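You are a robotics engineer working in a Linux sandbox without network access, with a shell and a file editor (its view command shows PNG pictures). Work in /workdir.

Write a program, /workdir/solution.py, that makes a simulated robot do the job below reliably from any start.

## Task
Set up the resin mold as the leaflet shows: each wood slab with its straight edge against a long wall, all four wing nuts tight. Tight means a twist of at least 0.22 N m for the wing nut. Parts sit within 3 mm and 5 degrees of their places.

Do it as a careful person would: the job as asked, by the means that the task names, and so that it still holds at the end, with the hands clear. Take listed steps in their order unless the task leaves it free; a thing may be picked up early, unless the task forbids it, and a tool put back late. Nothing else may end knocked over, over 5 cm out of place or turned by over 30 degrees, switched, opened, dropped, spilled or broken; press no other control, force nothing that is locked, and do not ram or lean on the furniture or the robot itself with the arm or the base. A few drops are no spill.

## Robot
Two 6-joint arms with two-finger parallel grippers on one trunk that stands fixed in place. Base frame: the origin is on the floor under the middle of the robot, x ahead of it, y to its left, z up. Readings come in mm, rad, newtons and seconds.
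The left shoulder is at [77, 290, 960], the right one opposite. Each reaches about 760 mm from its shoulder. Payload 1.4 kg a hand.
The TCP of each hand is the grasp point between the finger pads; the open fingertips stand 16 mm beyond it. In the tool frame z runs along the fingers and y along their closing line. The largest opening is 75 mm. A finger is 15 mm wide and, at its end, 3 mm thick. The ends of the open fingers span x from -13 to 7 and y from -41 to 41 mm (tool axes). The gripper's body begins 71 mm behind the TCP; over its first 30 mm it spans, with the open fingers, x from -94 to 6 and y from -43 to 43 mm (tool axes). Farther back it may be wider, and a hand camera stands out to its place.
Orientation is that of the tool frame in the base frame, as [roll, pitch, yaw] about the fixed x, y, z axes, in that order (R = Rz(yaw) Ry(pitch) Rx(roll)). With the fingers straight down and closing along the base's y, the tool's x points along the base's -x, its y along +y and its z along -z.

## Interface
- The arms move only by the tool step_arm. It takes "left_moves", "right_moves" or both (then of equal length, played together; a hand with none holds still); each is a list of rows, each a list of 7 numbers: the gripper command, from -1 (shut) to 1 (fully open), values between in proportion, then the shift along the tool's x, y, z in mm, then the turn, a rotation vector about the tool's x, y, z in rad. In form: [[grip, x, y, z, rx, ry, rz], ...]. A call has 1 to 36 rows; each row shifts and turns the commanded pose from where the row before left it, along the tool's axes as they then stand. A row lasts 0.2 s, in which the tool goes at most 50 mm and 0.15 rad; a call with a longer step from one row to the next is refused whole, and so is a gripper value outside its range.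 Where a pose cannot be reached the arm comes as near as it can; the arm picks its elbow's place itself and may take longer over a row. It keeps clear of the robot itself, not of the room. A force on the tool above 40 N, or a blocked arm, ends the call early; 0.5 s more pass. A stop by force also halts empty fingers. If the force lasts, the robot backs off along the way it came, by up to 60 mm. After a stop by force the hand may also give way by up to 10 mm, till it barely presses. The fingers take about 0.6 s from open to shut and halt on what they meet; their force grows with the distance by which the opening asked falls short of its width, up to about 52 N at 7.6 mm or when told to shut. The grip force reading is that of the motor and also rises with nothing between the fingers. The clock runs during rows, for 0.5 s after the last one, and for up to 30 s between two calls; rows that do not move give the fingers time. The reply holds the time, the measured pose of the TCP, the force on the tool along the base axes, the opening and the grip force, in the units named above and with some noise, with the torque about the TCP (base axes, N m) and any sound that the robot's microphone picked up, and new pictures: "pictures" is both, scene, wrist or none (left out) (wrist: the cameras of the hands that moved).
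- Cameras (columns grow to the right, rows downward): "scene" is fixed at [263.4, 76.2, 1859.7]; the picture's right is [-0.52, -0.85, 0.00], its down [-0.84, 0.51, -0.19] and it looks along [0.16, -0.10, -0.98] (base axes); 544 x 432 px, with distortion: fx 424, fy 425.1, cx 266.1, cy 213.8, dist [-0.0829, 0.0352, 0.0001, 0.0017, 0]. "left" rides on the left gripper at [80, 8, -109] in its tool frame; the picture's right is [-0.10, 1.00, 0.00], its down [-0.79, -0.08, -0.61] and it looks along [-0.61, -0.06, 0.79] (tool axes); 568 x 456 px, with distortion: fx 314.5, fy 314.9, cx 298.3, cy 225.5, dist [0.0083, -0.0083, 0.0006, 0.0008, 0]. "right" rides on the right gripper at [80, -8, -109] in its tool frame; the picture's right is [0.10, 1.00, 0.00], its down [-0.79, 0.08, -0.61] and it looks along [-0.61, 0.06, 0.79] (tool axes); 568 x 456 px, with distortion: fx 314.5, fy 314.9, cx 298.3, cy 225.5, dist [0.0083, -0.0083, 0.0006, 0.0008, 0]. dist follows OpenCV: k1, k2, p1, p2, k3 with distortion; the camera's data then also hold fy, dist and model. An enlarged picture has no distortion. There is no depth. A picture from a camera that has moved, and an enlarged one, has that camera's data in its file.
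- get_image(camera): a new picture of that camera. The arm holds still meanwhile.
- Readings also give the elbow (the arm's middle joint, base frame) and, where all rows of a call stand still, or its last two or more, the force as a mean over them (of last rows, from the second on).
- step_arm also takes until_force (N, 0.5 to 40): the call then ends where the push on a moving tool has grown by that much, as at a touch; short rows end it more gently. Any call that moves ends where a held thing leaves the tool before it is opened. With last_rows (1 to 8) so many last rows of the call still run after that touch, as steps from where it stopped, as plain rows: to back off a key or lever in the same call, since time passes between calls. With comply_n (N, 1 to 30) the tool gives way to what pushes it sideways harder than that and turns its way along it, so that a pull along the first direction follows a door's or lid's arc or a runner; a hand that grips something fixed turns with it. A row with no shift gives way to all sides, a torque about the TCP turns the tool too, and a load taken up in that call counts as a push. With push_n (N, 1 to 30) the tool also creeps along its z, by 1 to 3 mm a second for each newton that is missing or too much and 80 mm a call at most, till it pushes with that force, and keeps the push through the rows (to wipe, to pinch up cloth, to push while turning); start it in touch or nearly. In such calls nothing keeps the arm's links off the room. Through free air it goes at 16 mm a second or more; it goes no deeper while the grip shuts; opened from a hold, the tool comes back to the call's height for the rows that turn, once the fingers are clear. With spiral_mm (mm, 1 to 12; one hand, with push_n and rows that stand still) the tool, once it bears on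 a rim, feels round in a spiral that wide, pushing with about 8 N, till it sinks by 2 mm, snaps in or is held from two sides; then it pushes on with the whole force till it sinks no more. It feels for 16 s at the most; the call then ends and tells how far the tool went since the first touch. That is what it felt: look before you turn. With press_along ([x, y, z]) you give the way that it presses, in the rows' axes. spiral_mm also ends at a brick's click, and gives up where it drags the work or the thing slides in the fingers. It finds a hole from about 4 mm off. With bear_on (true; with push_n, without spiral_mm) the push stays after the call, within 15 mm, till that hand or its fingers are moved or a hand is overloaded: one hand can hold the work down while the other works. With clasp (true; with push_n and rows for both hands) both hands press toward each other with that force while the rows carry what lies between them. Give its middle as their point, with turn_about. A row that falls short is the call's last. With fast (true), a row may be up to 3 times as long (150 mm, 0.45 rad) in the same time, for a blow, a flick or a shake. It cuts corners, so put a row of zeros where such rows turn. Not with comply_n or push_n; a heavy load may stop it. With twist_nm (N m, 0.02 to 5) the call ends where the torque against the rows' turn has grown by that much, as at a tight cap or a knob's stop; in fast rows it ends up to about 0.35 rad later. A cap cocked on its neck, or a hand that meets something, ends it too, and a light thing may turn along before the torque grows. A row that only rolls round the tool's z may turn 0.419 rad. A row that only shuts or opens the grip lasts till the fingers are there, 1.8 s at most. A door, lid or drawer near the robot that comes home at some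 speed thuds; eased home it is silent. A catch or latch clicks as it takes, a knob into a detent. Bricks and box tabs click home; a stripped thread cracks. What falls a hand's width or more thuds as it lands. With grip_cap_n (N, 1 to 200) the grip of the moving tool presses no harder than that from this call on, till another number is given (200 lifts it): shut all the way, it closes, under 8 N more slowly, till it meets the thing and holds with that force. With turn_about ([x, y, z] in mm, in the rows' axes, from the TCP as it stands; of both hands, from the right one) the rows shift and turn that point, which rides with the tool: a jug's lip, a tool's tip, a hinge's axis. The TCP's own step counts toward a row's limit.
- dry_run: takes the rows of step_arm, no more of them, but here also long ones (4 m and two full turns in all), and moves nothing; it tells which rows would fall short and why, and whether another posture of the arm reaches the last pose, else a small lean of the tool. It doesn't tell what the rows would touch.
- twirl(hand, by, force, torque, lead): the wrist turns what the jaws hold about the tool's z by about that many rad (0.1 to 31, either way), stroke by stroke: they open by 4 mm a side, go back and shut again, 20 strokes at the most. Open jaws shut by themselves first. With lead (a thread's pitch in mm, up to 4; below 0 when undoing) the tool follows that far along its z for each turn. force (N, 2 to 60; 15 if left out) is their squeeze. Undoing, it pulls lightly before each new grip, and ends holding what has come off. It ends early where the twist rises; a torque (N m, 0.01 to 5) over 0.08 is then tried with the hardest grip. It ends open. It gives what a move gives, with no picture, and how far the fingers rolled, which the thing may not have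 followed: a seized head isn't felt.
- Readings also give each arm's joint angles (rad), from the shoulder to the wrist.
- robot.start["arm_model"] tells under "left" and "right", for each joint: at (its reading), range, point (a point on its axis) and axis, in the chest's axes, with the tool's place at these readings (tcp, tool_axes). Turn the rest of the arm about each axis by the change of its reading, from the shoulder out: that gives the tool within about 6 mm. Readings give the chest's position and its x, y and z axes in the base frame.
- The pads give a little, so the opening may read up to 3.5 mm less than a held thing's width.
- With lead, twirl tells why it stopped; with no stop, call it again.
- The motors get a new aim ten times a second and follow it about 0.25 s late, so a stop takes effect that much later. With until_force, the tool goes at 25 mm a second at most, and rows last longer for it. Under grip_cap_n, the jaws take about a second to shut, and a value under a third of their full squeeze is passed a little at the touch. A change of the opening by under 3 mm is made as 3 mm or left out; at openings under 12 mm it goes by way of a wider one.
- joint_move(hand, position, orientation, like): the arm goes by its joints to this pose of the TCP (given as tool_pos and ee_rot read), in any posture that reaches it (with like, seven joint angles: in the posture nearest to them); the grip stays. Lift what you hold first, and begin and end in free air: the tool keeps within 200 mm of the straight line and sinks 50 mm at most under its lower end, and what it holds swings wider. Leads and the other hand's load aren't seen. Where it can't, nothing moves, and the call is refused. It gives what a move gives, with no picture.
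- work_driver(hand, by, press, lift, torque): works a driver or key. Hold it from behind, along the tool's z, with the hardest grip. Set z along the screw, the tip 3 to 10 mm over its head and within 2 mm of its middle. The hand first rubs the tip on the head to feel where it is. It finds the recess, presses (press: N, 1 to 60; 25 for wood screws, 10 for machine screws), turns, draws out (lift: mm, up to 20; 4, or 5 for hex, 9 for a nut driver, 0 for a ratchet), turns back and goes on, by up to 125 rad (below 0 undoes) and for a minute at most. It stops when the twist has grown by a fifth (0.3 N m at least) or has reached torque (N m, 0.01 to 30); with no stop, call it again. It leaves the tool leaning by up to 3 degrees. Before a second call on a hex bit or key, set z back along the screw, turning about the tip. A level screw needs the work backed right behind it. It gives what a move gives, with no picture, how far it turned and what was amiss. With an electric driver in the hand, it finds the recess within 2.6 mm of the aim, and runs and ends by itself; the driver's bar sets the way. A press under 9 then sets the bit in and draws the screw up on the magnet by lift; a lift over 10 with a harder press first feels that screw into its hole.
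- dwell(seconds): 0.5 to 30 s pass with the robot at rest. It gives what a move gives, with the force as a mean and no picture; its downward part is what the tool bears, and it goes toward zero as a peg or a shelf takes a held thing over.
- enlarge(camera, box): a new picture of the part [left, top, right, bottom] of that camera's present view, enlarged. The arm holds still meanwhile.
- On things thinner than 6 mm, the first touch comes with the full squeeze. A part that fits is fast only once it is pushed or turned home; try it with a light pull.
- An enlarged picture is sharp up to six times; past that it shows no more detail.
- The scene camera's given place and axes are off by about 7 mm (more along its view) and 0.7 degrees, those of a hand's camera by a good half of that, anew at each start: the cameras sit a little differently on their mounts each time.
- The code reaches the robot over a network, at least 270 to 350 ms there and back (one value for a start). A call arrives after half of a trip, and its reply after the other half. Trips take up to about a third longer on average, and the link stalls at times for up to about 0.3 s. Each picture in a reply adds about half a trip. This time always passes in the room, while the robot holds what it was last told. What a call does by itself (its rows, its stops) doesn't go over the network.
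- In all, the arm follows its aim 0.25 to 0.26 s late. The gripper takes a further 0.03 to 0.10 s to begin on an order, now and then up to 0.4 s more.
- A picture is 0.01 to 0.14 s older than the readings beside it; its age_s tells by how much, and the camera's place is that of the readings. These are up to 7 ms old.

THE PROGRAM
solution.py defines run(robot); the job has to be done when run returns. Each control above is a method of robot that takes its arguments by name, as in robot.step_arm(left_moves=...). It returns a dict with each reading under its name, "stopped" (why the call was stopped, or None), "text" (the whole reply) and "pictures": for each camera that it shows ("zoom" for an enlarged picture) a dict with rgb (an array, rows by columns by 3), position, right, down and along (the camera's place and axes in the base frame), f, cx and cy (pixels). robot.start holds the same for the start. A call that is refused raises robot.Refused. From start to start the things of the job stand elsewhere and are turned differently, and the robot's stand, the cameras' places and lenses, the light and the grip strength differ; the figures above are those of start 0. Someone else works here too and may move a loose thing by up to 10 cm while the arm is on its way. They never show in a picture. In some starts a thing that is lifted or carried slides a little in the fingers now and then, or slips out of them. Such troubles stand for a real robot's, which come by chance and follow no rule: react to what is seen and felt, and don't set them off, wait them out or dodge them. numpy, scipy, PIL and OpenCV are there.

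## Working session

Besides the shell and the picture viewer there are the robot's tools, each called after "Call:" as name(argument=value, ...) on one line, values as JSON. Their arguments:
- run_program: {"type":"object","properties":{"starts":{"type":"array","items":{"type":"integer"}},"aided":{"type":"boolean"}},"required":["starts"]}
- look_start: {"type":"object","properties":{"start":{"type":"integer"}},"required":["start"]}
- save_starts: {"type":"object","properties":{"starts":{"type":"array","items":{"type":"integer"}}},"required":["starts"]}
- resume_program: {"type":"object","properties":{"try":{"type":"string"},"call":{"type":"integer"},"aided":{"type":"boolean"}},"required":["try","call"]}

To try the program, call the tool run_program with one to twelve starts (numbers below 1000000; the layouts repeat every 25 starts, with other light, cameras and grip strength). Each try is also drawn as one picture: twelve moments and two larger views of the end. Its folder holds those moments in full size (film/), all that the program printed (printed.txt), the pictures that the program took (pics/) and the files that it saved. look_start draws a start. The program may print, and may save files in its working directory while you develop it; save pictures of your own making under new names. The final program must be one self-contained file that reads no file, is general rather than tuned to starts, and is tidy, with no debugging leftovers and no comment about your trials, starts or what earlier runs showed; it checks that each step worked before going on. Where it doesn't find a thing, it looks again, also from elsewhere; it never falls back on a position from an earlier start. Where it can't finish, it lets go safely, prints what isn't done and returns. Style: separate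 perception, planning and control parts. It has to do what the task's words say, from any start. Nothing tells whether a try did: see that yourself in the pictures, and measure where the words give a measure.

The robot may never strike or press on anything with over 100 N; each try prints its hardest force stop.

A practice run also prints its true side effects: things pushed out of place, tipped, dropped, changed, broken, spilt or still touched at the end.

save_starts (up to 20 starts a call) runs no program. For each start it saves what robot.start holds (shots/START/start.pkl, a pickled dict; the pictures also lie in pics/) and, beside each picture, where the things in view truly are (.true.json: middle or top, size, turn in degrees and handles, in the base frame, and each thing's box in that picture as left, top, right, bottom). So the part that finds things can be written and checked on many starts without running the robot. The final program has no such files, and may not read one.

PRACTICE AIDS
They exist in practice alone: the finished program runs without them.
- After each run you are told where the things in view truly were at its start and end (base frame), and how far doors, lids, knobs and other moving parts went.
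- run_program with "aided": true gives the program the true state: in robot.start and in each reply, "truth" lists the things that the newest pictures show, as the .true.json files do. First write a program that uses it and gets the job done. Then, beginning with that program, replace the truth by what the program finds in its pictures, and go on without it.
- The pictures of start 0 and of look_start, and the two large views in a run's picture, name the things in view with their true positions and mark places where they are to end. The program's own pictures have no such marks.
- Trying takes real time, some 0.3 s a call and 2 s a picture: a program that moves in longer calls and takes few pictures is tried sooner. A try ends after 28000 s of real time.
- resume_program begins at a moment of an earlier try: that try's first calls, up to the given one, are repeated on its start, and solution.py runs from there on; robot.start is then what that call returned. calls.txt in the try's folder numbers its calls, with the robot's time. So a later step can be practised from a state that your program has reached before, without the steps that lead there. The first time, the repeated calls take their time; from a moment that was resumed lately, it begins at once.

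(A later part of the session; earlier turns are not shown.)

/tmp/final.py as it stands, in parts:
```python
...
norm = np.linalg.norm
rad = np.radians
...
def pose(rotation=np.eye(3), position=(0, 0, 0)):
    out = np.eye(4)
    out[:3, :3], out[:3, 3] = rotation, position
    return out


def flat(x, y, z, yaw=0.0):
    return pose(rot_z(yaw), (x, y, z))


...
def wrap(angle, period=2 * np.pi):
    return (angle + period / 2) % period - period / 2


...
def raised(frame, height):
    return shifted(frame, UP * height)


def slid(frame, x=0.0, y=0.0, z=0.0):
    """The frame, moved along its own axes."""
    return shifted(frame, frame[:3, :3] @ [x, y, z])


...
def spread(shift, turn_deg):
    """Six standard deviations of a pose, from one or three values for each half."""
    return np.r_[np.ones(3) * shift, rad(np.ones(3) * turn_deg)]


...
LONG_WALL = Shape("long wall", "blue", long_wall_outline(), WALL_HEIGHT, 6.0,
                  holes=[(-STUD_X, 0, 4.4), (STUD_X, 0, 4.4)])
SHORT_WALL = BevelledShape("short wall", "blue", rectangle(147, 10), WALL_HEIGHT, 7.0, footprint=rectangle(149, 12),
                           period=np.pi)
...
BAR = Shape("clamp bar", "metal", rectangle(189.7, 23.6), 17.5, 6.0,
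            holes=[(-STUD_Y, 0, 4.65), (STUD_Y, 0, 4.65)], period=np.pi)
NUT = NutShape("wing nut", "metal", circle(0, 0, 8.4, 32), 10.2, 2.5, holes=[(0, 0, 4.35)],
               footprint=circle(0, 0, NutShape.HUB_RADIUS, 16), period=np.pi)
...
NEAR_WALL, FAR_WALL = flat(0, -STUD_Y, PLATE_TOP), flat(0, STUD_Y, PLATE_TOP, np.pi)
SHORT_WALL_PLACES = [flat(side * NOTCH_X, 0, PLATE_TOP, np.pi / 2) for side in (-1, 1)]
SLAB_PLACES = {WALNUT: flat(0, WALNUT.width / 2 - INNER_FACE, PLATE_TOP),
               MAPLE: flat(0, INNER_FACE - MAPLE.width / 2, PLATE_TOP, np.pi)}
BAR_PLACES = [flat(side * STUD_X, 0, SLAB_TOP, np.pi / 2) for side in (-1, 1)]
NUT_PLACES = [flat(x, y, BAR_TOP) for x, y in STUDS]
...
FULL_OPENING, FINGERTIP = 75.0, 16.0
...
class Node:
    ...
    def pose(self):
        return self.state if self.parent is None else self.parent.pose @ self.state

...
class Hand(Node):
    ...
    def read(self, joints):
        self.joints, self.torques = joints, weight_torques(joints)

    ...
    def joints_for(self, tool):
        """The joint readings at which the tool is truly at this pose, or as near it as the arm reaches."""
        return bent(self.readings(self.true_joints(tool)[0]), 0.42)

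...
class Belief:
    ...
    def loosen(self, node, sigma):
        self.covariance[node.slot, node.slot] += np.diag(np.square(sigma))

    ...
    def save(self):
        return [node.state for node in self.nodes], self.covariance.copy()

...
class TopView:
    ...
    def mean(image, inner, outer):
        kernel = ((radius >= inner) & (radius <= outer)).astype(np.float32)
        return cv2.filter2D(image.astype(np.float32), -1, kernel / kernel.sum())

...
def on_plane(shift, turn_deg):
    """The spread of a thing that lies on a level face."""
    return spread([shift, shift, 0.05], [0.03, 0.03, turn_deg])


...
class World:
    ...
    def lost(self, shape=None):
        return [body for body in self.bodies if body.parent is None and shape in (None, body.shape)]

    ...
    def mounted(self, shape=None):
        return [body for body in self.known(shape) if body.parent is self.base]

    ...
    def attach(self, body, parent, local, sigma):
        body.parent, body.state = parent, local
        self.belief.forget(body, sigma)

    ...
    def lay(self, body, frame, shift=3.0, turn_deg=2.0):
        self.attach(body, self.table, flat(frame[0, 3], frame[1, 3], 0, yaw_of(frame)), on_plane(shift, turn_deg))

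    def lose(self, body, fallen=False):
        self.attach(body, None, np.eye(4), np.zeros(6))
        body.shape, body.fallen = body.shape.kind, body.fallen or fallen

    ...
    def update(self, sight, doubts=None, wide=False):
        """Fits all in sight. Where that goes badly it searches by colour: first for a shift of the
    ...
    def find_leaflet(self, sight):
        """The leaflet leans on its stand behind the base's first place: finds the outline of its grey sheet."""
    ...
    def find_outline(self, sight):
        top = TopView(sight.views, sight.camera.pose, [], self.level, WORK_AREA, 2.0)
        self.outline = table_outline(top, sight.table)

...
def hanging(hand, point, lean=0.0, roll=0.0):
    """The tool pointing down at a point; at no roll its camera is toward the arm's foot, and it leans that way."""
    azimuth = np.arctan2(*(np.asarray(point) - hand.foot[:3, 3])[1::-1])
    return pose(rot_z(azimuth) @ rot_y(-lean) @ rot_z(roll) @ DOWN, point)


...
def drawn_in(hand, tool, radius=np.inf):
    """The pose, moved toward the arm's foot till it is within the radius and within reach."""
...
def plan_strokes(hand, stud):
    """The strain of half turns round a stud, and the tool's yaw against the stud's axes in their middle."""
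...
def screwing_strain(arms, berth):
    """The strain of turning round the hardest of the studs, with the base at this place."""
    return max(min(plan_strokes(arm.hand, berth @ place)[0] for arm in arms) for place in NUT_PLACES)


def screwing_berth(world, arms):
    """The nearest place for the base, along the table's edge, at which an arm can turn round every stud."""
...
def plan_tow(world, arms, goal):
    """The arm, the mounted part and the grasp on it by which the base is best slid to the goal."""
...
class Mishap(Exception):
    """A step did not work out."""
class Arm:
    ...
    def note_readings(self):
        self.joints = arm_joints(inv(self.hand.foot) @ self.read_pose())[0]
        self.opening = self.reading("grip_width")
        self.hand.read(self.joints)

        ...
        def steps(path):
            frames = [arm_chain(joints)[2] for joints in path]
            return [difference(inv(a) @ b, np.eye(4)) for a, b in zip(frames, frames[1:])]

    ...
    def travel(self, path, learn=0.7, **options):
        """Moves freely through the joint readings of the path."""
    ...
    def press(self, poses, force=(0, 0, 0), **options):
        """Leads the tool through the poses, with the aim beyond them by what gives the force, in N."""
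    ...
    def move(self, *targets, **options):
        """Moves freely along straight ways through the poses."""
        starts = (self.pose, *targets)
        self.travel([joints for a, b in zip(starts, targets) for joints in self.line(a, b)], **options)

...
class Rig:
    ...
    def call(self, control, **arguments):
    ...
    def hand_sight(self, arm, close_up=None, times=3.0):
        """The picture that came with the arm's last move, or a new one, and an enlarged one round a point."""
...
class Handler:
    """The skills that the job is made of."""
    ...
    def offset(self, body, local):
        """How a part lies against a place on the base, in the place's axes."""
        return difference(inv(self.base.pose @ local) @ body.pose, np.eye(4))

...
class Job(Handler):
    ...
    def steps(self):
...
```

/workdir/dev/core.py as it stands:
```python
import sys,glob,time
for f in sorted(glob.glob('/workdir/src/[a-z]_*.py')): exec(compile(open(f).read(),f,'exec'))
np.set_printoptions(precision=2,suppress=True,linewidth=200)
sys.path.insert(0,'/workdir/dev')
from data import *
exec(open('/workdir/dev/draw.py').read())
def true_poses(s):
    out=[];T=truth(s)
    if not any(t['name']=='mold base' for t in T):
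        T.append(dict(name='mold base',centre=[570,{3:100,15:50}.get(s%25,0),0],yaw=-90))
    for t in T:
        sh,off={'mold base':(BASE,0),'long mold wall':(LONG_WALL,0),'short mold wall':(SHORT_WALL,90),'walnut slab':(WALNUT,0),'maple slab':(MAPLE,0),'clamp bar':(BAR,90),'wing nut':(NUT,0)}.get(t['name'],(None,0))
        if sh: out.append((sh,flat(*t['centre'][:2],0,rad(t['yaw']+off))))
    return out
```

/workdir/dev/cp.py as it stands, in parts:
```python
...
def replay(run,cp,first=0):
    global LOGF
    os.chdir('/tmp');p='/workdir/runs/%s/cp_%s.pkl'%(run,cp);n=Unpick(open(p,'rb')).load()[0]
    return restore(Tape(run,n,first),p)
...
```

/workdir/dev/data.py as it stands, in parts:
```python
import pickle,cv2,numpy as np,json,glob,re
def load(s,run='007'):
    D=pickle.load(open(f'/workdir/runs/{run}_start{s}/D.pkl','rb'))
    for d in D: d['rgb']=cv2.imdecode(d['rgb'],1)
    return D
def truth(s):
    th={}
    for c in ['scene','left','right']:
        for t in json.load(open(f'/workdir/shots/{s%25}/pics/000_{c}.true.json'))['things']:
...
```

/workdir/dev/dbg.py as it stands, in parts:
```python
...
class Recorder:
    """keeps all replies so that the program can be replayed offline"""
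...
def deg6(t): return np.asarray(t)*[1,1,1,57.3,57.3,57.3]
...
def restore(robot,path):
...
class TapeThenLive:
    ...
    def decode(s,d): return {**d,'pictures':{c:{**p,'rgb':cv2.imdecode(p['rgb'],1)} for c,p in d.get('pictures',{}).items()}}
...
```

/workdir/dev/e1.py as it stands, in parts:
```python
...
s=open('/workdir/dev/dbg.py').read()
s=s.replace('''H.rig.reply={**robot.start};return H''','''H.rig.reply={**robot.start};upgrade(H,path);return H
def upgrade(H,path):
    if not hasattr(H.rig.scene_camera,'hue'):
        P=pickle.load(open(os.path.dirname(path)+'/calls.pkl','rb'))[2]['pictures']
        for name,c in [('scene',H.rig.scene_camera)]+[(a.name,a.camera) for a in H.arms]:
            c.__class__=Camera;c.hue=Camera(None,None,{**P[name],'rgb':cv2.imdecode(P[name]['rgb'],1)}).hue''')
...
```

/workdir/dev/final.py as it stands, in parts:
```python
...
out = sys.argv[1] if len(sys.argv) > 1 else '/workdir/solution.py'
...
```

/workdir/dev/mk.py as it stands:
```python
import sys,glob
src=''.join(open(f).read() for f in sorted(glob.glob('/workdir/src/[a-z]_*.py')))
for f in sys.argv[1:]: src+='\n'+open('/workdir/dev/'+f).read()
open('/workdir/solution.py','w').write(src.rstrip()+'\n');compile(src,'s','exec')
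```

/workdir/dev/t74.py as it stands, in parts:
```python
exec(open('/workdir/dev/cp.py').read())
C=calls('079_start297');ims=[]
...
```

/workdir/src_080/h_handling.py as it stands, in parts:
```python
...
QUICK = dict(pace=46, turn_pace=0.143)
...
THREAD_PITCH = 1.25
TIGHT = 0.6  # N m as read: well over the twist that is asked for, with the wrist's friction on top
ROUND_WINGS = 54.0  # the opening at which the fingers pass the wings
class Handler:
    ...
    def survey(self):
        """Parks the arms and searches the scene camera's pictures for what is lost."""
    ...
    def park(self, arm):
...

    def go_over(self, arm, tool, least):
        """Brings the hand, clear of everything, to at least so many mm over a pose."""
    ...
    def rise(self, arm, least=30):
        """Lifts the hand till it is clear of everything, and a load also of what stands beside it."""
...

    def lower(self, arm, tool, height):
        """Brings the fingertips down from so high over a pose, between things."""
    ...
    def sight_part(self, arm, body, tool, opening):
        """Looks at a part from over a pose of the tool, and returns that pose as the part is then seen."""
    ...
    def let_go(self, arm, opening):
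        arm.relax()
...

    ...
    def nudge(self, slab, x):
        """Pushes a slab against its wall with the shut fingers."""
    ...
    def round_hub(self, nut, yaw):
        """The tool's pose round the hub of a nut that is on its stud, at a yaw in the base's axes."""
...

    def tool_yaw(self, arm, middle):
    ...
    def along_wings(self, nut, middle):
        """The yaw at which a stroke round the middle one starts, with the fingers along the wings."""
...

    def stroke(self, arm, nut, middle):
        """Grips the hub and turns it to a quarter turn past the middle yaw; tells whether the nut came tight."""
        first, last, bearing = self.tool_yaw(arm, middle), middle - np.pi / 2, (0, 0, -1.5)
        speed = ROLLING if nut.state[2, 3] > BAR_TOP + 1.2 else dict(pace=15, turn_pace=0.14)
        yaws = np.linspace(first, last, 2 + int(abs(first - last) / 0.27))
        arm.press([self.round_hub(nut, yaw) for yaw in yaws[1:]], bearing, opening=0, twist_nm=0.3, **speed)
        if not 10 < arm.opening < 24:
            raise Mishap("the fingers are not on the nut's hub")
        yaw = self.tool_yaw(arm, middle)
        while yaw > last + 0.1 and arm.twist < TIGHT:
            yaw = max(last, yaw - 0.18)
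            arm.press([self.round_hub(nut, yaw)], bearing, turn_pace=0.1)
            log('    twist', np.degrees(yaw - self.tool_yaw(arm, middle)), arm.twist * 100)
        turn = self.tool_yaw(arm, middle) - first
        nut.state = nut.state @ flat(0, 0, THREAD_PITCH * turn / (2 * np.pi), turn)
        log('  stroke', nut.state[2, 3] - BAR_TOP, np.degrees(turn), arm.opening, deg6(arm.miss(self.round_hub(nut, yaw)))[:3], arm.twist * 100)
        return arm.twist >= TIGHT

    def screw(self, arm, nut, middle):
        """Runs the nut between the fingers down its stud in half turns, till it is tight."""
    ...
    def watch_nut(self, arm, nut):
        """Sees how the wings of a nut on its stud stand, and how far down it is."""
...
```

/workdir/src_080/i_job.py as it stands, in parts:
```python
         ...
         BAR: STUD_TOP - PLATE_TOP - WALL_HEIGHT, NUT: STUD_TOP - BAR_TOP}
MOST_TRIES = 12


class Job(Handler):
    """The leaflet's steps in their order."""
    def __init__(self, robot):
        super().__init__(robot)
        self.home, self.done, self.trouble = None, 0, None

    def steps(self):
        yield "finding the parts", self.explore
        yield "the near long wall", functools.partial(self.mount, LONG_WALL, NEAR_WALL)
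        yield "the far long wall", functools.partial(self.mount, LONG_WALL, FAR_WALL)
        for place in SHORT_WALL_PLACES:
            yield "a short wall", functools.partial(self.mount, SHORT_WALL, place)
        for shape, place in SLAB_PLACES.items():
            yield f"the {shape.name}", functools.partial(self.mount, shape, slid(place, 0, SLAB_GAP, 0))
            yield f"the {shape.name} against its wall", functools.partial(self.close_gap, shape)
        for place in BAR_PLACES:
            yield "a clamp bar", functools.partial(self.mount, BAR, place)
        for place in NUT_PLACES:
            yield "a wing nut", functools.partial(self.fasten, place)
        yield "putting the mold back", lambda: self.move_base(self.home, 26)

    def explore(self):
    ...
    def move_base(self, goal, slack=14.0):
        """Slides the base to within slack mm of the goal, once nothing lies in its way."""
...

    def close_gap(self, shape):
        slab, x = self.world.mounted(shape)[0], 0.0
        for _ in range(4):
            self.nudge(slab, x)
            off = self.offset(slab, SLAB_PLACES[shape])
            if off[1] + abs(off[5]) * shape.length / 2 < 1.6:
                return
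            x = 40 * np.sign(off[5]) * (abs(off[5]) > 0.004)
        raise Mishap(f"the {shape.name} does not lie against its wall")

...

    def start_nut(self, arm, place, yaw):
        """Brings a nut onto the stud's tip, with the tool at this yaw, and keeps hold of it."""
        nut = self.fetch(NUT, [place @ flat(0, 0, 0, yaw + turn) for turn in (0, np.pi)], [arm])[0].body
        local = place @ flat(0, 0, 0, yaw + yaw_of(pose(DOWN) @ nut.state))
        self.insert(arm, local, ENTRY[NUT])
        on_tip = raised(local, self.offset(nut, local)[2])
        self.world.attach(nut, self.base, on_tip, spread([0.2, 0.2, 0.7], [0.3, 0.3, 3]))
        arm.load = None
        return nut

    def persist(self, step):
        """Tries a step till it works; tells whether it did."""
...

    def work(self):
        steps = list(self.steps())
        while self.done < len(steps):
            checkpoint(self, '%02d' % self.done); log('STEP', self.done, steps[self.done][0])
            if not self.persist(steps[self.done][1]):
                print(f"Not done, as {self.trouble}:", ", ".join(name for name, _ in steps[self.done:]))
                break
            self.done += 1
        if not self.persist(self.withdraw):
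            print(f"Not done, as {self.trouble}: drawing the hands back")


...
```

```bash
cd /workdir; nproc; cat dev/final.py; grep -n "def checkpoint" -A22 dev/dbg.py; ls -la dev/core.py; cat > dev/t80.py <<'E'
exec(open('/workdir/dev/cp.py').read())
import sys,time
class Stop(BaseException): pass
def log_look(*a): pass
def log(*a): pass
class T2(Tape):
    def __getattr__(s,name):
        def f(**k):
            s.i+=1
            if s.i>=len(s.c) or s.c[s.i][0]!=name: raise Stop()
            return decode(s.c[s.i][2])
        return f
Tape=T2
old=Handler.look
def look(self,arm,doubts=None,wide=False,close_up=None):
    sight=old(self,arm,doubts,wide,close_up);W=self.world;out=[]
    for shape in SLAB_PLACES:
        slab=W.mounted(shape)[0];out.append(shape.name[:3]+' bel %.1f'%self.offset(slab,SLAB_PLACES[shape])[1])
        for sh,tn in ((0,0),(-4,0),(-7,.04)):
            before=W.belief.save();st=slab.state
            slab.state=slid(st,0,sh,0)@flat(0,0,0,tn);W.belief.loosen(slab,on_plane(2.5,1.2))
            W.update(sight,{slab:on_plane(6,2)});o=self.offset(slab,SLAB_PLACES[shape])
            out.append('[%4.1f %4.1f %3d %.2f]'%(o[1],np.degrees(o[5]),slab.seen,slab.support))
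            W.belief.restore(before);slab.state=st
    print(run[-3:],*out,flush=True);raise Stop()
Handler.look=look
for run in sys.argv[1:]:
    try:
        J=replay(run,'15',0);list(J.steps())[15][1]()
    except Stop: pass
E
ls -d runs/079_* | xargs -n1 basename | timeout 200 xargs -P 4 -n 3 python dev/t80.py
```

```text
2
"""Builds the final solution from src/ without the debugging statements."""
import glob, re, sys, ast, collections
parts = []
for f in sorted(glob.glob('/workdir/src/[a-z]_*.py')):
    lines = [l for l in open(f).read().split('\n')
             if not re.match(r'\s*(log\(|log_look\(|checkpoint\(|if missing: log\()', l)]
    parts.append('\n'.join(lines).strip('\n'))
src = '\n\n\n'.join(parts) + '\n'
out = sys.argv[1] if len(sys.argv) > 1 else '/workdir/solution.py'
open(out, 'w').write(src)
tree = ast.parse(src)
for i, l in enumerate(src.split('\n'), 1):
    if len(l) > 120 or l != l.rstrip(): print('long', i, len(l), l.strip()[:60])
if '\n\n\n\n' in src: print('too many blanks')
names = collections.Counter(re.findall(r'[A-Za-z_]\w*', src))
for node in ast.walk(tree):
    if isinstance(node, (ast.FunctionDef, ast.ClassDef)) and names[node.name] < 2: print('unused', node.name)
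    if isinstance(node, ast.Attribute) and isinstance(node.ctx, ast.Store):
        if not any(isinstance(n, ast.Attribute) and n.attr == node.attr and isinstance(n.ctx, ast.Load) for n in ast.walk(tree)): print('unread attr', node.attr)
    if isinstance(node, ast.FunctionDef):
        stores = {n.id for n in ast.walk(node) if isinstance(n, ast.Name) and isinstance(n.ctx, ast.Store)} | {a.arg for a in node.args.args}
        loads = {n.id for n in ast.walk(node) if isinstance(n, ast.Name) and isinstance(n.ctx, ast.Load)}
        for n in stores - loads - {'_', 'self'}: print('unused local', node.name, n)
top = {n.name for n in tree.body if isinstance(n, (ast.FunctionDef, ast.ClassDef))}
top |= {n.id for s in tree.body if isinstance(s, ast.Assign) for t in s.targets for n in ast.walk(t) if isinstance(n, ast.Name)}
loads = {n.id for n in ast.walk(tree) if isinstance(n, ast.Name) and isinstance(n.ctx, ast.Load)}
print('unused top', top - loads - {'run'})
for node in ast.walk(tree):
    if isinstance(node, ast.FunctionDef):
        stores = {n.id for n in ast.walk(node) if isinstance(n, ast.Name) and isinstance(n.ctx, ast.Store)} | {a.arg for a in node.args.args}
        if stores & top: print('shadows', node.name, stores & top)
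import builtins
allstores = {n.id for n in ast.walk(tree) if isinstance(n, ast.Name) and isinstance(n.ctx, ast.Store)} | {a.arg for n in ast.walk(tree) if isinstance(n, ast.arguments) for a in n.args + n.kwonlyargs + [x for x in (n.vararg, n.kwarg) if x]} | {n.name for n in ast.walk(tree) if isinstance(n, (ast.FunctionDef, ast.ClassDef, ast.ExceptHandler))}
print('undefined', loads - allstores - set(dir(builtins)) - {'np', 'cv2', 'functools', 'itertools', 'ndimage', 'ConvexHull', 'Rotation'})
print(len(src.split('\n')), 'lines')
43:def checkpoint(H,name):
44-    Pick(open('cp_%s.pkl'%name,'wb')).dump((REC.n,H));log('checkpoint',name)
45-def restore(robot,path):
46-    R=Recorder(robot);n,H=Unpick(open(path,'rb')).load();R.n=n;H.rig.reply={**robot.start};upgrade(H,path);return H
47-def upgrade(H,path):
48-    if not hasattr(H.rig.scene_camera,'hue'):
49-        P=pickle.load(open(os.path.dirname(path)+'/calls.pkl','rb'))[2]['pictures']
50-        for name,c in [('scene',H.rig.scene_camera)]+[(a.name,a.camera) for a in H.arms]:
51-            c.__class__=Camera;c.hue=Camera(None,None,{**P[name],'rgb':cv2.imdecode(P[name]['rgb'],1)}).hue
52-class TapeThenLive:
53-    """recorded replies up to a call, then the live robot"""
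54-    def __init__(s,robot,run,first,last):
55-        s.r=robot;s.Refused=robot.Refused;s.i=first;s.last=last;s.c={};f=open('/workdir/runs/%s/calls.pkl'%run,'rb')
56-        for i in range(last+1):
57-            x=pickle.load(f)
58-            if i>=first: s.c[i]=x
59-        s.start=s.decode(s.c[first][2])
60-    def decode(s,d): return {**d,'pictures':{c:{**p,'rgb':cv2.imdecode(p['rgb'],1)} for c,p in d.get('pictures',{}).items()}}
61-    def __getattr__(s,name):
62-        def f(**k):
63-            s.i+=1
64-            if s.i>s.last: return getattr(s.r,name)(**k)
65-            assert s.c[s.i][0]==name;return s.decode(s.c[s.i][2])
-rw-r--r-- 1 agent agent 774 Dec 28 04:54 dev/core.py
315 wal bel -0.0 [ 0.1  0.1 102 1.00] [ 0.1  0.1 102 1.00] [ 1.0 -2.0 103 0.63] map bel -0.1 [-0.1 -0.1  90 1.00] [-0.1 -0.1  90 1.00] [-0.1 -0.1  90 1.00]
297 wal bel 0.0 [ 0.5  0.1  90 1.00] [ 0.5  0.1  90 1.00] [-0.2  2.2 115 0.75] map bel -0.0 [-0.1  0.1  89 0.99] [-0.1  0.1  89 0.99] [-0.1  0.2  89 0.99]
309 wal bel -0.1 [ 0.1  0.2 104 1.00] [ 0.1  0.2 104 1.00] [ 1.4  2.8 102 0.51] map bel -0.2 [-0.3 -0.2  95 1.00] [-0.3 -0.2  95 1.00] [-0.3 -0.2  95 1.00]
312 wal bel 0.0 [ 0.3  0.3 104 1.00] [ 0.3  0.3 104 1.00] [ 0.4  0.0 105 0.65] map bel -0.1 [-0.1 -0.2  66 1.00] [-0.1 -0.2  73 1.00] [-0.1 -0.2  60 1.00]
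316 wal bel -0.0 [ 0.1  0.1  96 1.00] [ 0.1  0.1  96 1.00] [ 2.8  0.2  97 0.99] map bel -0.2 [-0.1 -0.1  84 1.00] [-0.1 -0.1  84 1.00] [-3.0  1.5  83 0.81]
310 wal bel 0.2 [ 0.6  0.1  97 1.00] [ 2.0  2.4  93 0.53] [ 2.0  2.6  95 0.52] map bel -0.3 [-0.3 -0.2  91 1.00] [-0.4 -0.2  88 1.00] [-0.4 -0.1  92 1.00]
313 wal bel -0.0 [ 0.0  0.1 109 1.00] [-0.0  0.1 109 1.00] [ 0.0  0.1 109 1.00] map bel -0.3 [-0.4 -0.2  51 1.00] [-0.4 -0.2  50 1.00] [-0.4 -0.2  51 1.00]
307 wal bel 0.1 [ 0.5  0.2 101 0.99] [ 3.0  0.3 102 0.97] [ 3.0  0.3 102 0.97] map bel -0.1 [-0.1 -0.1  89 1.00] [-0.1 -0.1  89 1.00] [-0.1 -0.0  89 1.00]
317 wal bel -0.1 [-0.1  0.0 100 0.99] [-0.1  0.1 100 0.69] [ 1.1 -2.0 106 0.50] map bel -0.3 [-0.3 -0.3 103 1.00] [-0.3 -0.3 101 1.00] [-2.5  1.1  96 0.79]
311 wal bel -0.0 [ 0.3  0.1 106 1.00] [ 0.3  0.1 106 1.00] [ 2.8  0.2 107 0.99] map bel -0.2 [-0.3 -0.2  90 1.00] [-0.3 -0.2  90 1.00] [-0.4 -0.2  90 1.00]
308 wal bel -0.1 [ 0.5 -0.1 108 1.00] [ 0.5 -0.0 108 1.00] [ 0.5 -0.0 108 1.00] map bel -0.1 [-0.1  0.1  75 0.99] [-0.2  0.1  75 1.00] [-0.2  0.2  81 0.99]
314 wal bel -0.0 [ 0.4  0.1 101 1.00] [ 0.3  0.1 101 1.00] [ 3.0  0.2 102 0.97] map bel -0.2 [-0.2 -0.2  91 1.00] [-0.2 -0.2  91 1.00] [-0.3 -0.1  93 1.00]
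```

```bash
cd /workdir; sed -n 1,58p src/g_control.py; sed -n 200,243p src/g_control.py; grep -n "def drop_missing" -A22 src/e_world.py; tail -22 runs/080_start327/calls.txt | tr '\n' ';'; sed -n 1,42p dev/dbg.py; cat runs/080_start327/pics/534_zoom.json | head -30; ls shots | head -3; cat $(ls shots/*/pics/*scene.true.json | head -1) | head -c 700
```

```text
# ======================================================================================
# Control: the arms
# ======================================================================================
STIFFNESS = np.array([80.0, 80.0, 80.0, 12.0, 10.0, 10.0])  # N m per rad
STICTION = np.array([3.5, 12.0, 7.0, 6.0, 4.5, 5.0]) / 1000  # how far a joint's aim leads it
MOST_SAG = np.array([0.03, 0.09, 0.11, 0.08, 0.04, 0.06])


class Mishap(Exception):
    """A step did not work out."""


class Arm:
    """One arm with its gripper and camera. Poses are true ones, as the belief has them.

    The soft joints stay behind their aim: by the sag from weight, and by what friction keeps stuck.
    The order is the opening that the fingers were last told, the load is the part between them.
    """

    def __init__(self, rig, name):
        self.rig, self.name, start, belief = rig, name, rig.reply, rig.world.belief
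        foot = pose(position=np.add(start["chest position"], (60, 300 * SIDE[name], 0)))
        self.hand = belief.add(Hand(foot), Hand.SPREAD)
        picture = start["pictures"][name]
        mount = inv(self.read_pose()) @ picture_pose(picture)
        self.camera = belief.add(Camera(self.hand, mount, picture), spread(3.5, 0.3))
        self.note_readings()
        self.aim, self.order = self.joints, self.opening
        self.sag, self.stuck = np.zeros(6), np.zeros(6)
        self.fingers_seen, self.load, self.parked = False, None, False

    def reading(self, what):
        return self.rig.reply[f"{self.name}_{what}"]

    def read_pose(self):
        return pose(Rotation.from_euler("xyz", self.reading("ee_rot")).as_matrix(), self.reading("tool_pos"))

    def note_readings(self):
        self.joints = arm_joints(inv(self.hand.foot) @ self.read_pose())[0]
        self.opening = self.reading("grip_width")
        self.hand.read(self.joints)

    @property
    def pose(self):
        return self.hand.pose

    def rows(self, aims, pace, turn_pace, ease):
        """Rows of step_arm that lead through the aims of the joints; eased ones keep the soft arm from swinging."""
        def steps(path):
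            frames = [arm_chain(joints)[2] for joints in path]
            return [difference(inv(a) @ b, np.eye(4)) for a, b in zip(frames, frames[1:])]

        path = [self.aim]
        for aim in aims:
            for count in itertools.count(1 + int(np.abs(aim - path[-1])[1:4].max() * 300 / pace)):
                stage = np.linspace(path[-1], aim, count + 1)
                if all(norm(step[:3]) <= pace and norm(step[3:]) <= turn_pace for step in steps(stage)):
                    break
                arm.note_readings()
        return reply

    def picture(self, camera):
        return View(self.call("get_image", camera=camera)["pictures"][camera])

    def enlarged(self, camera, view, centre, times):
        """An enlarged picture round a pixel of the camera's whole view."""
        size = view.size / times
        corner = np.clip(centre - size / 2, 0, view.size - size)
        window = [int(value) for value in (*corner, *(corner + size))]
        return View(self.robot.enlarge(camera=camera, box=window)["pictures"]["zoom"])

    def scene_sight(self, area=None, grain=1.1):
        """The scene camera's picture, with enlarged ones of about grain mm a pixel that cover the area's points."""
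        view = self.picture("scene")
        screens = [screen for arm in self.arms for screen in arm.body_screens()]
        sight = Sight(self.scene_camera, [view], lambda: list(screens))
        if area is None:
            return sight
        local = apply(inv(self.scene_camera.pose), area)
        times = np.clip(np.median(local[:, 2]) / view.focal[0] / grain, 1.5, 6)
        pixels = view.project(local)
        pixels, size = pixels[view.shows(pixels, 0)], view.size / times
        while len(pixels) > 0.02 * len(area):
            corner = pixels[pixels[:, 1].argmin()]
            band = pixels[pixels[:, 1] < corner[1] + size[1] - 6]
            centre = np.array([band[:, 0].min(), corner[1]]) - 3 + size / 2
            sight.views.append(self.enlarged("scene", view, centre, times))
            pixels = pixels[(np.abs(pixels - centre) > size / 2 - 2).any(axis=1)]
        return sight

    def hand_sight(self, arm, close_up=None, times=3.0):
        """The picture that came with the arm's last move, or a new one, and an enlarged one round a point."""
        picture = self.reply["pictures"].get(arm.name)
        views = [View(picture) if picture else self.picture(arm.name)]
        if close_up is not None:
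            centre = views[0].project(apply(inv(arm.camera.pose), close_up))
            views.append(self.enlarged(arm.name, views[0], centre, times))
        self.world.belief.forget(arm.hand, Hand.PLAY_SPREAD, Hand.PLAY)
        arm.hand.state = arm.hand.state * (np.arange(len(arm.hand.state)) < Hand.PLAY.start)
        return Sight(arm.camera, views, arm.screens)


201:    def drop_missing(self, sight):
202-        """Gives up the loose parts that should have shown well in the last fit and did not, or show turned round."""
203-        missing = [body for body in self.loose() if self.facing(sight, body) < 0
204-                   or (body.seen > 0.12 * len(body.shape.rim) + 25 and body.support < 0.3)]
205-        for body in missing:
206-            self.lose(body)
207-        return missing
208-
209-    def sharpest(self, sight, body):
210-        """The most enlarged of the views that show the body's middle."""
211-        local = apply(inv(sight.camera.pose), body.pose[:3, 3] + UP * body.shape.height)
212-        return max(sight.views, key=lambda view: view.focal[0] * view.shows(view.project(local), 10))
213-
214-    def align_wings(self, sight, nut):
215-        """Turns a nut about its axis to where its wings show best."""
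216-        local, lens, blockers, view = nut.state, sight.camera.pose, self.blockers(sight, nut), self.sharpest(sight, nut)
217-        turns, scores = rad(np.arange(0, 180, 6)), []
218-        for turn in turns:
219-            nut.state = local @ flat(0, 0, 0, turn)
220-            scores.append(edge_score(view, lens, nut, blockers, 1.5) @ [1, -0.1])
221-        nut.state = local @ flat(0, 0, 0, turns[np.argmax(scores)])
222-
223-    def match_nut(self, sight, nut, heights=(0,)):
472 1424.0 s step_arm;473 1425.1 s step_arm;474 1426.4 s step_arm;475 1428.3 s step_arm;476 1428.8 s enlarge;477 1433.9 s step_arm;478 1436.2 s step_arm;479 1437.7 s step_arm;480 1439.6 s step_arm;481 1440.9 s step_arm;482 1444.3 s step_arm;483 1446.9 s step_arm;484 1449.4 s step_arm;485 1452.5 s step_arm;486 1455.4 s step_arm;487 1456.8 s step_arm;488 1458.2 s step_arm;489 1460.0 s step_arm;490 1463.1 s step_arm;491 1464.2 s step_arm;492 1465.9 s step_arm;493 1470.8 s step_arm;import pickle,time,traceback,io,os
np.set_printoptions(precision=1,suppress=True,linewidth=200)
LOGF=open('log.txt','w');REC=None
def log(*a):
    print('%3d'%(REC.n if REC else 0),*['%.1f'%x if isinstance(x,float) else x for x in a],file=LOGF,flush=True)
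class Recorder:
    """keeps all replies so that the program can be replayed offline"""
    def __init__(s,robot,n=0):
        global REC
        REC=s;s.r=robot;s.start=robot.start;s.Refused=robot.Refused;s.f=open('calls.pkl','wb');s.n=n;s.keep('start',{},robot.start)
    def keep(s,name,k,reply):
        d=dict(reply);d['pictures']={c:{**p,'rgb':cv2.imencode('.png',p['rgb'])[1]} for c,p in reply.get('pictures',{}).items()}
        pickle.dump((name,k,d),s.f);s.f.flush()
    def __getattr__(s,name):
        def f(**k):
            r=getattr(s.r,name)(**k);s.n+=1;s.keep(name,k,r)
            t=r.get('text','')
            for line in t.split('\n'):
                if any(w in line.lower() for w in ('sound','thud','click','short','slip','stopp')): log('   text:',line[:200])
            return r
        return f
def deg6(t): return np.asarray(t)*[1,1,1,57.3,57.3,57.3]
def log_look(H,arm,sight):
    W=H.world
    log('   look',arm.name[0],'%.0f %.2f'%W.agreement(),' '.join('%s %.0f %.2f'%(b.shape.name[:3],b.seen,b.support) for b in W.bodies if b.seen and b.support<.7))
    os.makedirs('ov',exist_ok=True);ims=[]
    for v in sight.views:
        im=cv2.resize(v.rgb.astype(np.uint8),None,fx=2,fy=2,interpolation=cv2.INTER_CUBIC)
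        for b in W.known():
            T=inv(arm.camera.pose)@b.pose;P=apply(T,b.shape.edges(inv(T)[:3,3])[0]);P=P[P[:,2]>20]
            for p in v.project(P)[::2]: cv2.circle(im,(int(round(p[0]*2+.5)),int(round(p[1]*2+.5))),1,(255,0,0) if b is arm.load else (255,255,0),-1)
        ims.append(cv2.resize(im,(1136,912)))
    cv2.imwrite('ov/%03d.jpg'%REC.n,np.hstack(ims)[:,:,::-1],[1,80])
class Pick(pickle.Pickler):
    def persistent_id(s,o):
        if isinstance(o,Recorder): return 'REC'
        if isinstance(o,type) and globals().get(o.__name__) is o: return o.__name__
        if isinstance(o,Shape):
            k=[k for k,v in globals().items() if v is o.kind][0]
            return k if o is o.kind else 'LYING[%s][%d]'%(k,LYING[o.kind].index(o))
class Unpick(pickle.Unpickler):
    def persistent_load(s,k): return eval(k,globals())
{"position": [435.9, 196.3, 953.4], "right": [-0.4788, 0.8773, 0.0326], "down": [0.7354, 0.3804, 0.5607], "along": [0.4795, 0.2925, -0.8273], "f": 939.0, "cx": 280.5, "cy": 380.1, "age_s": 0.042}0
1
10
{"time_s": 0.0, "things": [{"name": "long mold wall", "centre": [564.0, 175.0, 753.0], "size": [264.0, 22.0, 26.0], "yaw": 1.0, "tilt": 0, "foot_top_z": [740.0, 766.0], "box": [147, 171, 192, 240]}, {"name": "short mold wall", "centre": [365.0, 108.0, 753.0], "size": [12.0, 149.0, 26.0], "yaw": 4.0, "tilt": 0, "foot_top_z": [740.0, 766.0], "box": [235, 247, 259, 265]}, {"name": "walnut slab", "centre": [578.0, -194.0, 749.0], "size": [217.0, 48.0, 18.0], "yaw": -5.0, "tilt": 0, "foot_top_z": [740.0, 758.0], "box": [267, 105, 303, 163]}, {"name": "clamp bar", "centre": [507.0, 347.0, 749.0], "size": [24.0, 190.0, 18.0], "yaw": 84.0, "tilt": 0, "foot_top_z": [740.0, 758.0], "box": [111, 233, 1
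```

Call:
save_starts(starts=[327])

```text
shots/327: start.pkl, pics/000_scene.true.json, pics/000_right.true.json, pics/000_left.true.json
```

```bash
cd /workdir; python - <<'E'
def sub(path, old, new):
    s=open(path).read(); assert s.count(old)==1,(path,old); open(path,'w').write(s.replace(old,new))
J='src/i_job.py'; H='src/h_handling.py'
sub(J,'MOST_TRIES = 12\n','MOST_TRIES, MOST_MENDS = 12, 2\nEASING = 2.0  # by how many rad a nut is turned back, so that its bar no longer clamps\n')
sub(J,'self.home, self.done, self.trouble = None, 0, None','self.home, self.astray, self.trouble = None, [], None')
sub(J,'''        for place in NUT_PLACES:
            yield "a wing nut", functools.partial(self.fasten, place)
        yield "putting the mold back", lambda: self.move_base(self.home, 26)
''','''        yield from self.clamping()
        for _ in range(MOST_MENDS):
            if self.astray:
                yield from self.mending()
        yield "putting the mold back", lambda: self.move_base(self.home, 26)

    def clamping(self):
        for place in NUT_PLACES:
            yield "a wing nut", functools.partial(self.fasten, place)
        yield "checking the slabs", self.inspect

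    def mending(self):
        """The steps that bring slabs back which have shifted under the bars."""
        shapes, self.astray = self.astray, []
        for place in NUT_PLACES:
            yield "easing a wing nut", functools.partial(self.ease, place)
        for shape in shapes:
            yield f"the {shape.name} against its wall", functools.partial(self.close_gap, shape)
        yield from self.clamping()
''')
s=open(J).read(); a=s.index('    def close_gap'); b=s.index('    def start_nut')
s=s[:a]+'''    def gap(self, slab):
        """How far a slab is from its wall at the worse end."""
        off = self.offset(slab, SLAB_PLACES[slab.shape])
        return off[1] + abs(off[5]) * slab.shape.length / 2

    def close_gap(self, shape):
        slab, x, aside = self.world.mounted(shape)[0], 0.0, 20 if self.world.mounted(BAR) else 40
        for _ in range(4):
            self.nudge(slab, x)
            if self.gap(slab) < 1.6:
                return
            skew = self.offset(slab, SLAB_PLACES[shape])[5]
            x = aside * np.sign(skew) * (abs(skew) > 0.004)
        raise Mishap(f"the {shape.name} does not lie against its wall")

    def inspect(self):
        """Looks down past a bar and notes the slabs that have left their walls."""
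        world, plan = self.world, plan_tow(self.world, self.arms, self.base.pose)
        if plan is None:
            raise Mishap("the base is out of reach")
        arm, bar, grasp = plan
        self.sight_part(arm, bar, bar.pose @ grasp.tool, grasp.opening)
        sight, slabs = self.rig.hand_sight(arm), [world.mounted(shape)[0] for shape in SLAB_PLACES]
        for slab in slabs:
            world.belief.loosen(slab, on_plane(2.5, 1.2))
            world.update(sight, {slab: on_plane(6, 2)})
            log('  inspected', deg6(self.offset(slab, SLAB_PLACES[slab.shape])), slab.seen, slab.support)
        self.astray = [slab.shape for slab in slabs if self.gap(slab) > 3]

    def get_at(self, place):
        """Brings a stud within reach; returns the arm for it, the yaw in the middle of its strokes, and its nut."""
        if screwing_strain(self.arms, self.base.pose) > 1.3:
            self.move_base(screwing_berth(self.world, self.arms))
        stud = self.base.pose @ place
        arm = min(self.arms, key=lambda arm: plan_strokes(arm.hand, stud)[0])
        nut = next((nut for nut in self.world.mounted(NUT) if norm(self.offset(nut, place)[:2]) < 20), None)
        return arm, plan_strokes(arm.hand, stud)[1], nut

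    def fasten(self, place):
        """Puts a nut on the stud unless one is there, and turns it till it is tight."""
        arm, middle, nut = self.get_at(place)
        if nut is None:
            nut = self.start_nut(arm, place, middle + np.pi / 2)
        else:
            self.straddle(arm, nut, middle)
        self.screw(arm, nut, middle)
        self.leave_nut(arm, nut)
        if self.offset(nut, place)[2] > 2.5:
            raise Mishap("the nut is not down on its bar")

    def ease(self, place):
        (arm, middle, nut), rest = self.get_at(place), EASING
        for _ in range(4):
            if nut is None or rest < 0.3:
                return
            self.straddle(arm, nut, middle - 0.3)
            rest -= self.unscrew(arm, nut, middle, rest)
            self.leave_nut(arm, nut)
        raise Mishap("the nut was not turned back")

'''+s[b:]
a=s.index('    def work(self)'); b=s.index('        if not self.persist(self.withdraw)')
s=s[:a]+'''    def work(self):
        steps = self.steps()
        for name, step in steps:
            log('STEP', name)
            if not self.persist(step):
                print(f"Not done, as {self.trouble}:", ", ".join([name, *(later for later, _ in steps)]))
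        for shape in self.astray:
            print(f"Not done, as it keeps shifting: the {shape.name} against its wall")
'''+s[b:]
open(J,'w').write(s)
sub(H,'''    def stroke(self, arm, nut, middle):''','''    def straddle(self, arm, nut, middle):
        """Lowers the open fingers round a nut that is on its stud."""
        arm.order = ROUND_WINGS
        self.go_over(arm, self.round_hub(nut, middle), 30)
        self.watch_nut(arm, nut)
        if nut.support < 0.5:
            self.world.lose(nut)
            raise Mishap("the nut is no longer on its stud")
        self.lower(arm, self.round_hub(nut, self.along_wings(nut, middle)), NUT.top + 5)

    def leave_nut(self, arm, nut):
        self.let_go(arm, ROUND_WINGS)
        self.rise(arm)
        self.watch_nut(arm, nut)

    def unscrew(self, arm, nut, middle, wanted):
        """Grips the hub and turns it back by the wanted angle, or as far as the wrist goes; returns the angle."""
        first = self.tool_yaw(arm, middle)
        last = min(first + wanted, middle + np.pi / 2 + 0.3)
        for yaw in np.linspace(first, last, 2 + int(abs(last - first) / 0.35))[1:]:
            arm.press([self.round_hub(nut, yaw)], (0, 0, -2), opening=0, turn_pace=0.1)
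            log('    untwist', np.degrees(yaw - first), np.degrees(yaw - self.tool_yaw(arm, middle)), arm.twist * 100, arm.opening)
            if not 10 < arm.opening < 24 or (yaw - first > 0.8 and arm.twist < -0.7 * TIGHT):
                raise Mishap("the nut does not come loose")
        turn = self.tool_yaw(arm, middle) - first
        nut.state = nut.state @ flat(0, 0, THREAD_PITCH * turn / (2 * np.pi), turn)
        return turn

    def stroke(self, arm, nut, middle):''')
E
cat > dev/_r327.py <<'E'
def run(robot):
    R=Recorder(robot);R.start=pickle.load(open('/workdir/shots/327/start.pkl','rb'))
    H=Job(R);W=H.world
    H.rig.call('dwell',seconds=0.5)
    r=H.rig.call('get_image',camera='scene');log(r.get('truth'))
    for a in H.arms:
        a.note_readings();a.aim=a.joints;a.order=a.opening;a.parked=False
    H.arms[1].parked=True
    a=H.arms[0];a.order=FULL_OPENING;a.move(raised(a.pose,70),pace=20)
    H.park(a)
    r=H.rig.call('get_image',camera='scene');T=r['truth'];T=T['things'] if isinstance(T,dict) else T;log(T)
    L=sorted(t['centre'] for t in T if t['name'].startswith('long'));L=np.array(L);c=L.mean(0)
    yaw=np.radians([t['yaw'] for t in T if t['name'].startswith('long')][0]);yaw=-np.pi/2+wrap(yaw+np.pi/2,np.pi)
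    W.lay(H.base,flat(c[0],c[1],0,yaw),1,1);log(c,yaw)
    def put(shape,local,s=on_plane(.4,.2)): W.attach(W.lost(shape)[0],H.base,local,s)
    put(LONG_WALL,NEAR_WALL);put(LONG_WALL,FAR_WALL)
    for p in SHORT_WALL_PLACES: put(SHORT_WALL,p)
    for s,p in SLAB_PLACES.items(): put(s,p)
    for p in BAR_PLACES: put(BAR,p)
    for p in NUT_PLACES: put(NUT,p,spread([.2,.2,.7],[.3,.3,3]))
    sight=H.survey();W.find_outline(sight);W.find_leaflet(sight)
    H.home=flat(551.5,109,W.level,np.radians(-94))
    centre=H.base.pose[:3,3]
    for count,(back,aside,height,lean,roll) in enumerate([(60,20,220,0,0),(40,-120,220,0,0),(30,100,160,5,60),(30,-60,160,5,-60),(40,20,140,10,10),(0,0,120,0,0)]):
        tool=drawn_in(a.hand,hanging(a.hand,centre+[-back,aside,height],rad(lean),rad(roll)))
        if tool is None: continue
        a.travel([a.hand.joints_for(tool)],look=True,**QUICK);H.look(a,wide=count<2)
    for s,p in SLAB_PLACES.items():
        b=W.mounted(s)[0];log('before',deg6(H.offset(b,p)));W.attach(b,H.base,p,on_plane(.5,.2))
    full=H.steps
    def steps():
        seen=False
        for name,step in full():
            seen|=name=='checking the slabs'
            if seen: yield name,step
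    H.steps=steps
    globals()['MOST_TRIES']=2;globals()['MOST_MENDS']=1
    H.work()
E
python dev/final.py /tmp/f.py; python dev/mk.py dbg.py _r327.py; python - <<'E'
import pickle
s=pickle.load(open('/workdir/shots/327/start.pkl','rb'));print(list(s))
import os;os.chdir('/tmp')
g={};exec(open('/workdir/solution.py').read(),g)
class R: start=s;Refused=KeyError
J=g['Job'](R);print([n for n,_ in J.steps()])
E
```

```text
unused local swell _eye
unused local edges _eye
unused local swell _eye
unused top set()
shadows close_gap {'skew'}
undefined set()
2913 lines
['stopped', 'text', 'clock', 'left_tool_pos', 'left_ee_rot', 'left_wrist_force', 'left_ft_torque', 'left_grip_width', 'left_finger_force', 'left_joint angles', 'left_elbow', 'right_tool_pos', 'right_ee_rot', 'right_wrist_force', 'right_ft_torque', 'right_grip_width', 'right_finger_force', 'right_joint angles', 'right_elbow', 'chest position', 'chest axes', 'pictures', 'arm_model']
['finding the parts', 'the near long wall', 'the far long wall', 'a short wall', 'a short wall', 'the walnut slab', 'the walnut slab against its wall', 'the maple slab', 'the maple slab against its wall', 'a clamp bar', 'a clamp bar', 'a wing nut', 'a wing nut', 'a wing nut', 'a wing nut', 'checking the slabs', 'putting the mold back']
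```

```bash
cd /workdir; python - <<'E'
def sub(path, old, new):
    s=open(path).read(); assert s.count(old)==1,(path,old); open(path,'w').write(s.replace(old,new))
J='src/i_job.py'
sub(J,'''            skew = self.offset(slab, SLAB_PLACES[shape])[5]
            x = aside * np.sign(skew) * (abs(skew) > 0.004)''','''            turn = self.offset(slab, SLAB_PLACES[shape])[5]
            x = aside * np.sign(turn) * (abs(turn) > 0.004)''')
sub(J,'''*(later for later, _ in steps)]))
''','''*(later for later, _ in steps)]))
                break
''')
E
python dev/final.py /tmp/f.py; python dev/mk.py dbg.py _r327.py
```

```text
unused local swell _eye
unused local edges _eye
unused local swell _eye
unused top set()
undefined set()
2914 lines
```

Call:
resume_program(try="080_start327", call=476, aided=true)

```text
start 327: the program ran to its end; ended at 1860 s after 216 calls; force stops 0; side effects: none; picture: runs/082_start327/film.png
truly, at the start (base frame, mm): long mold wall middle [520.0, 285.0, 753.0], turned -4.0 degrees; short mold wall middle [395.0, 167.0, 753.0], turned -141.0 degrees; walnut slab middle [559.0, -103.0, 749.0], turned 2.0 degrees; clamp bar middle [591.0, 407.0, 749.0], turned 99.0 degrees; long mold wall middle [540.0, 344.0, 753.0], turned -4.0 degrees; short mold wall middle [412.0, 1.0, 753.0], turned 3.0 degrees; maple slab middle [489.0, -178.0, 749.0], turned 3.0 degrees; clamp bar middle [671.0, 533.0, 749.0], turned 51.0 degrees; wing nut middle [443.0, -273.0, 750.0], turned 85.0 degrees; wing nut middle [549.0, -246.0, 750.0], turned 160.0 degrees; wing nut middle [511.0, -355.0, 750.0], turned -36.0 degrees; wing nut middle [570.0, -330.0, 750.0], turned 92.0 degrees; mold base middle [570.0, 100.0, 772.0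], turned -90.0 degrees
truly, at the end (base frame, mm): long mold wall middle [339.0, 291.0, 768.0], turned -90.0 degrees; short mold wall middle [421.0, 407.0, 768.0], turned -90.0 degrees; walnut slab middle [374.0, 290.0, 764.0], turned -90.0 degrees; clamp bar middle [422.0, 351.0, 782.0], turned 89.0 degrees; long mold wall middle [502.0, 291.0, 768.0], turned 90.0 degrees; short mold wall middle [421.0, 175.0, 768.0], turned -90.0 degrees; maple slab middle [466.0, 290.0, 764.0], turned 90.0 degrees; clamp bar middle [421.0, 232.0, 782.0], turned 90.0 degrees; wing nut middle [340.0, 352.0, 801.0], turned -115.0 degrees; wing nut middle [340.0, 232.0, 801.0], turned -147.0 degrees; wing nut middle [502.0, 351.0, 801.0], turned 155.0 degrees; wing nut middle [502.0, 231.0, 801.0], turned -32.0 degrees; mold base middle [421.0, 291.0, 772.0], turned -90.0 degrees
Not done, as the nut is not down on its bar: a wing nut, a wing nut, a wing nut, checking the slabs, putting the mold back
```

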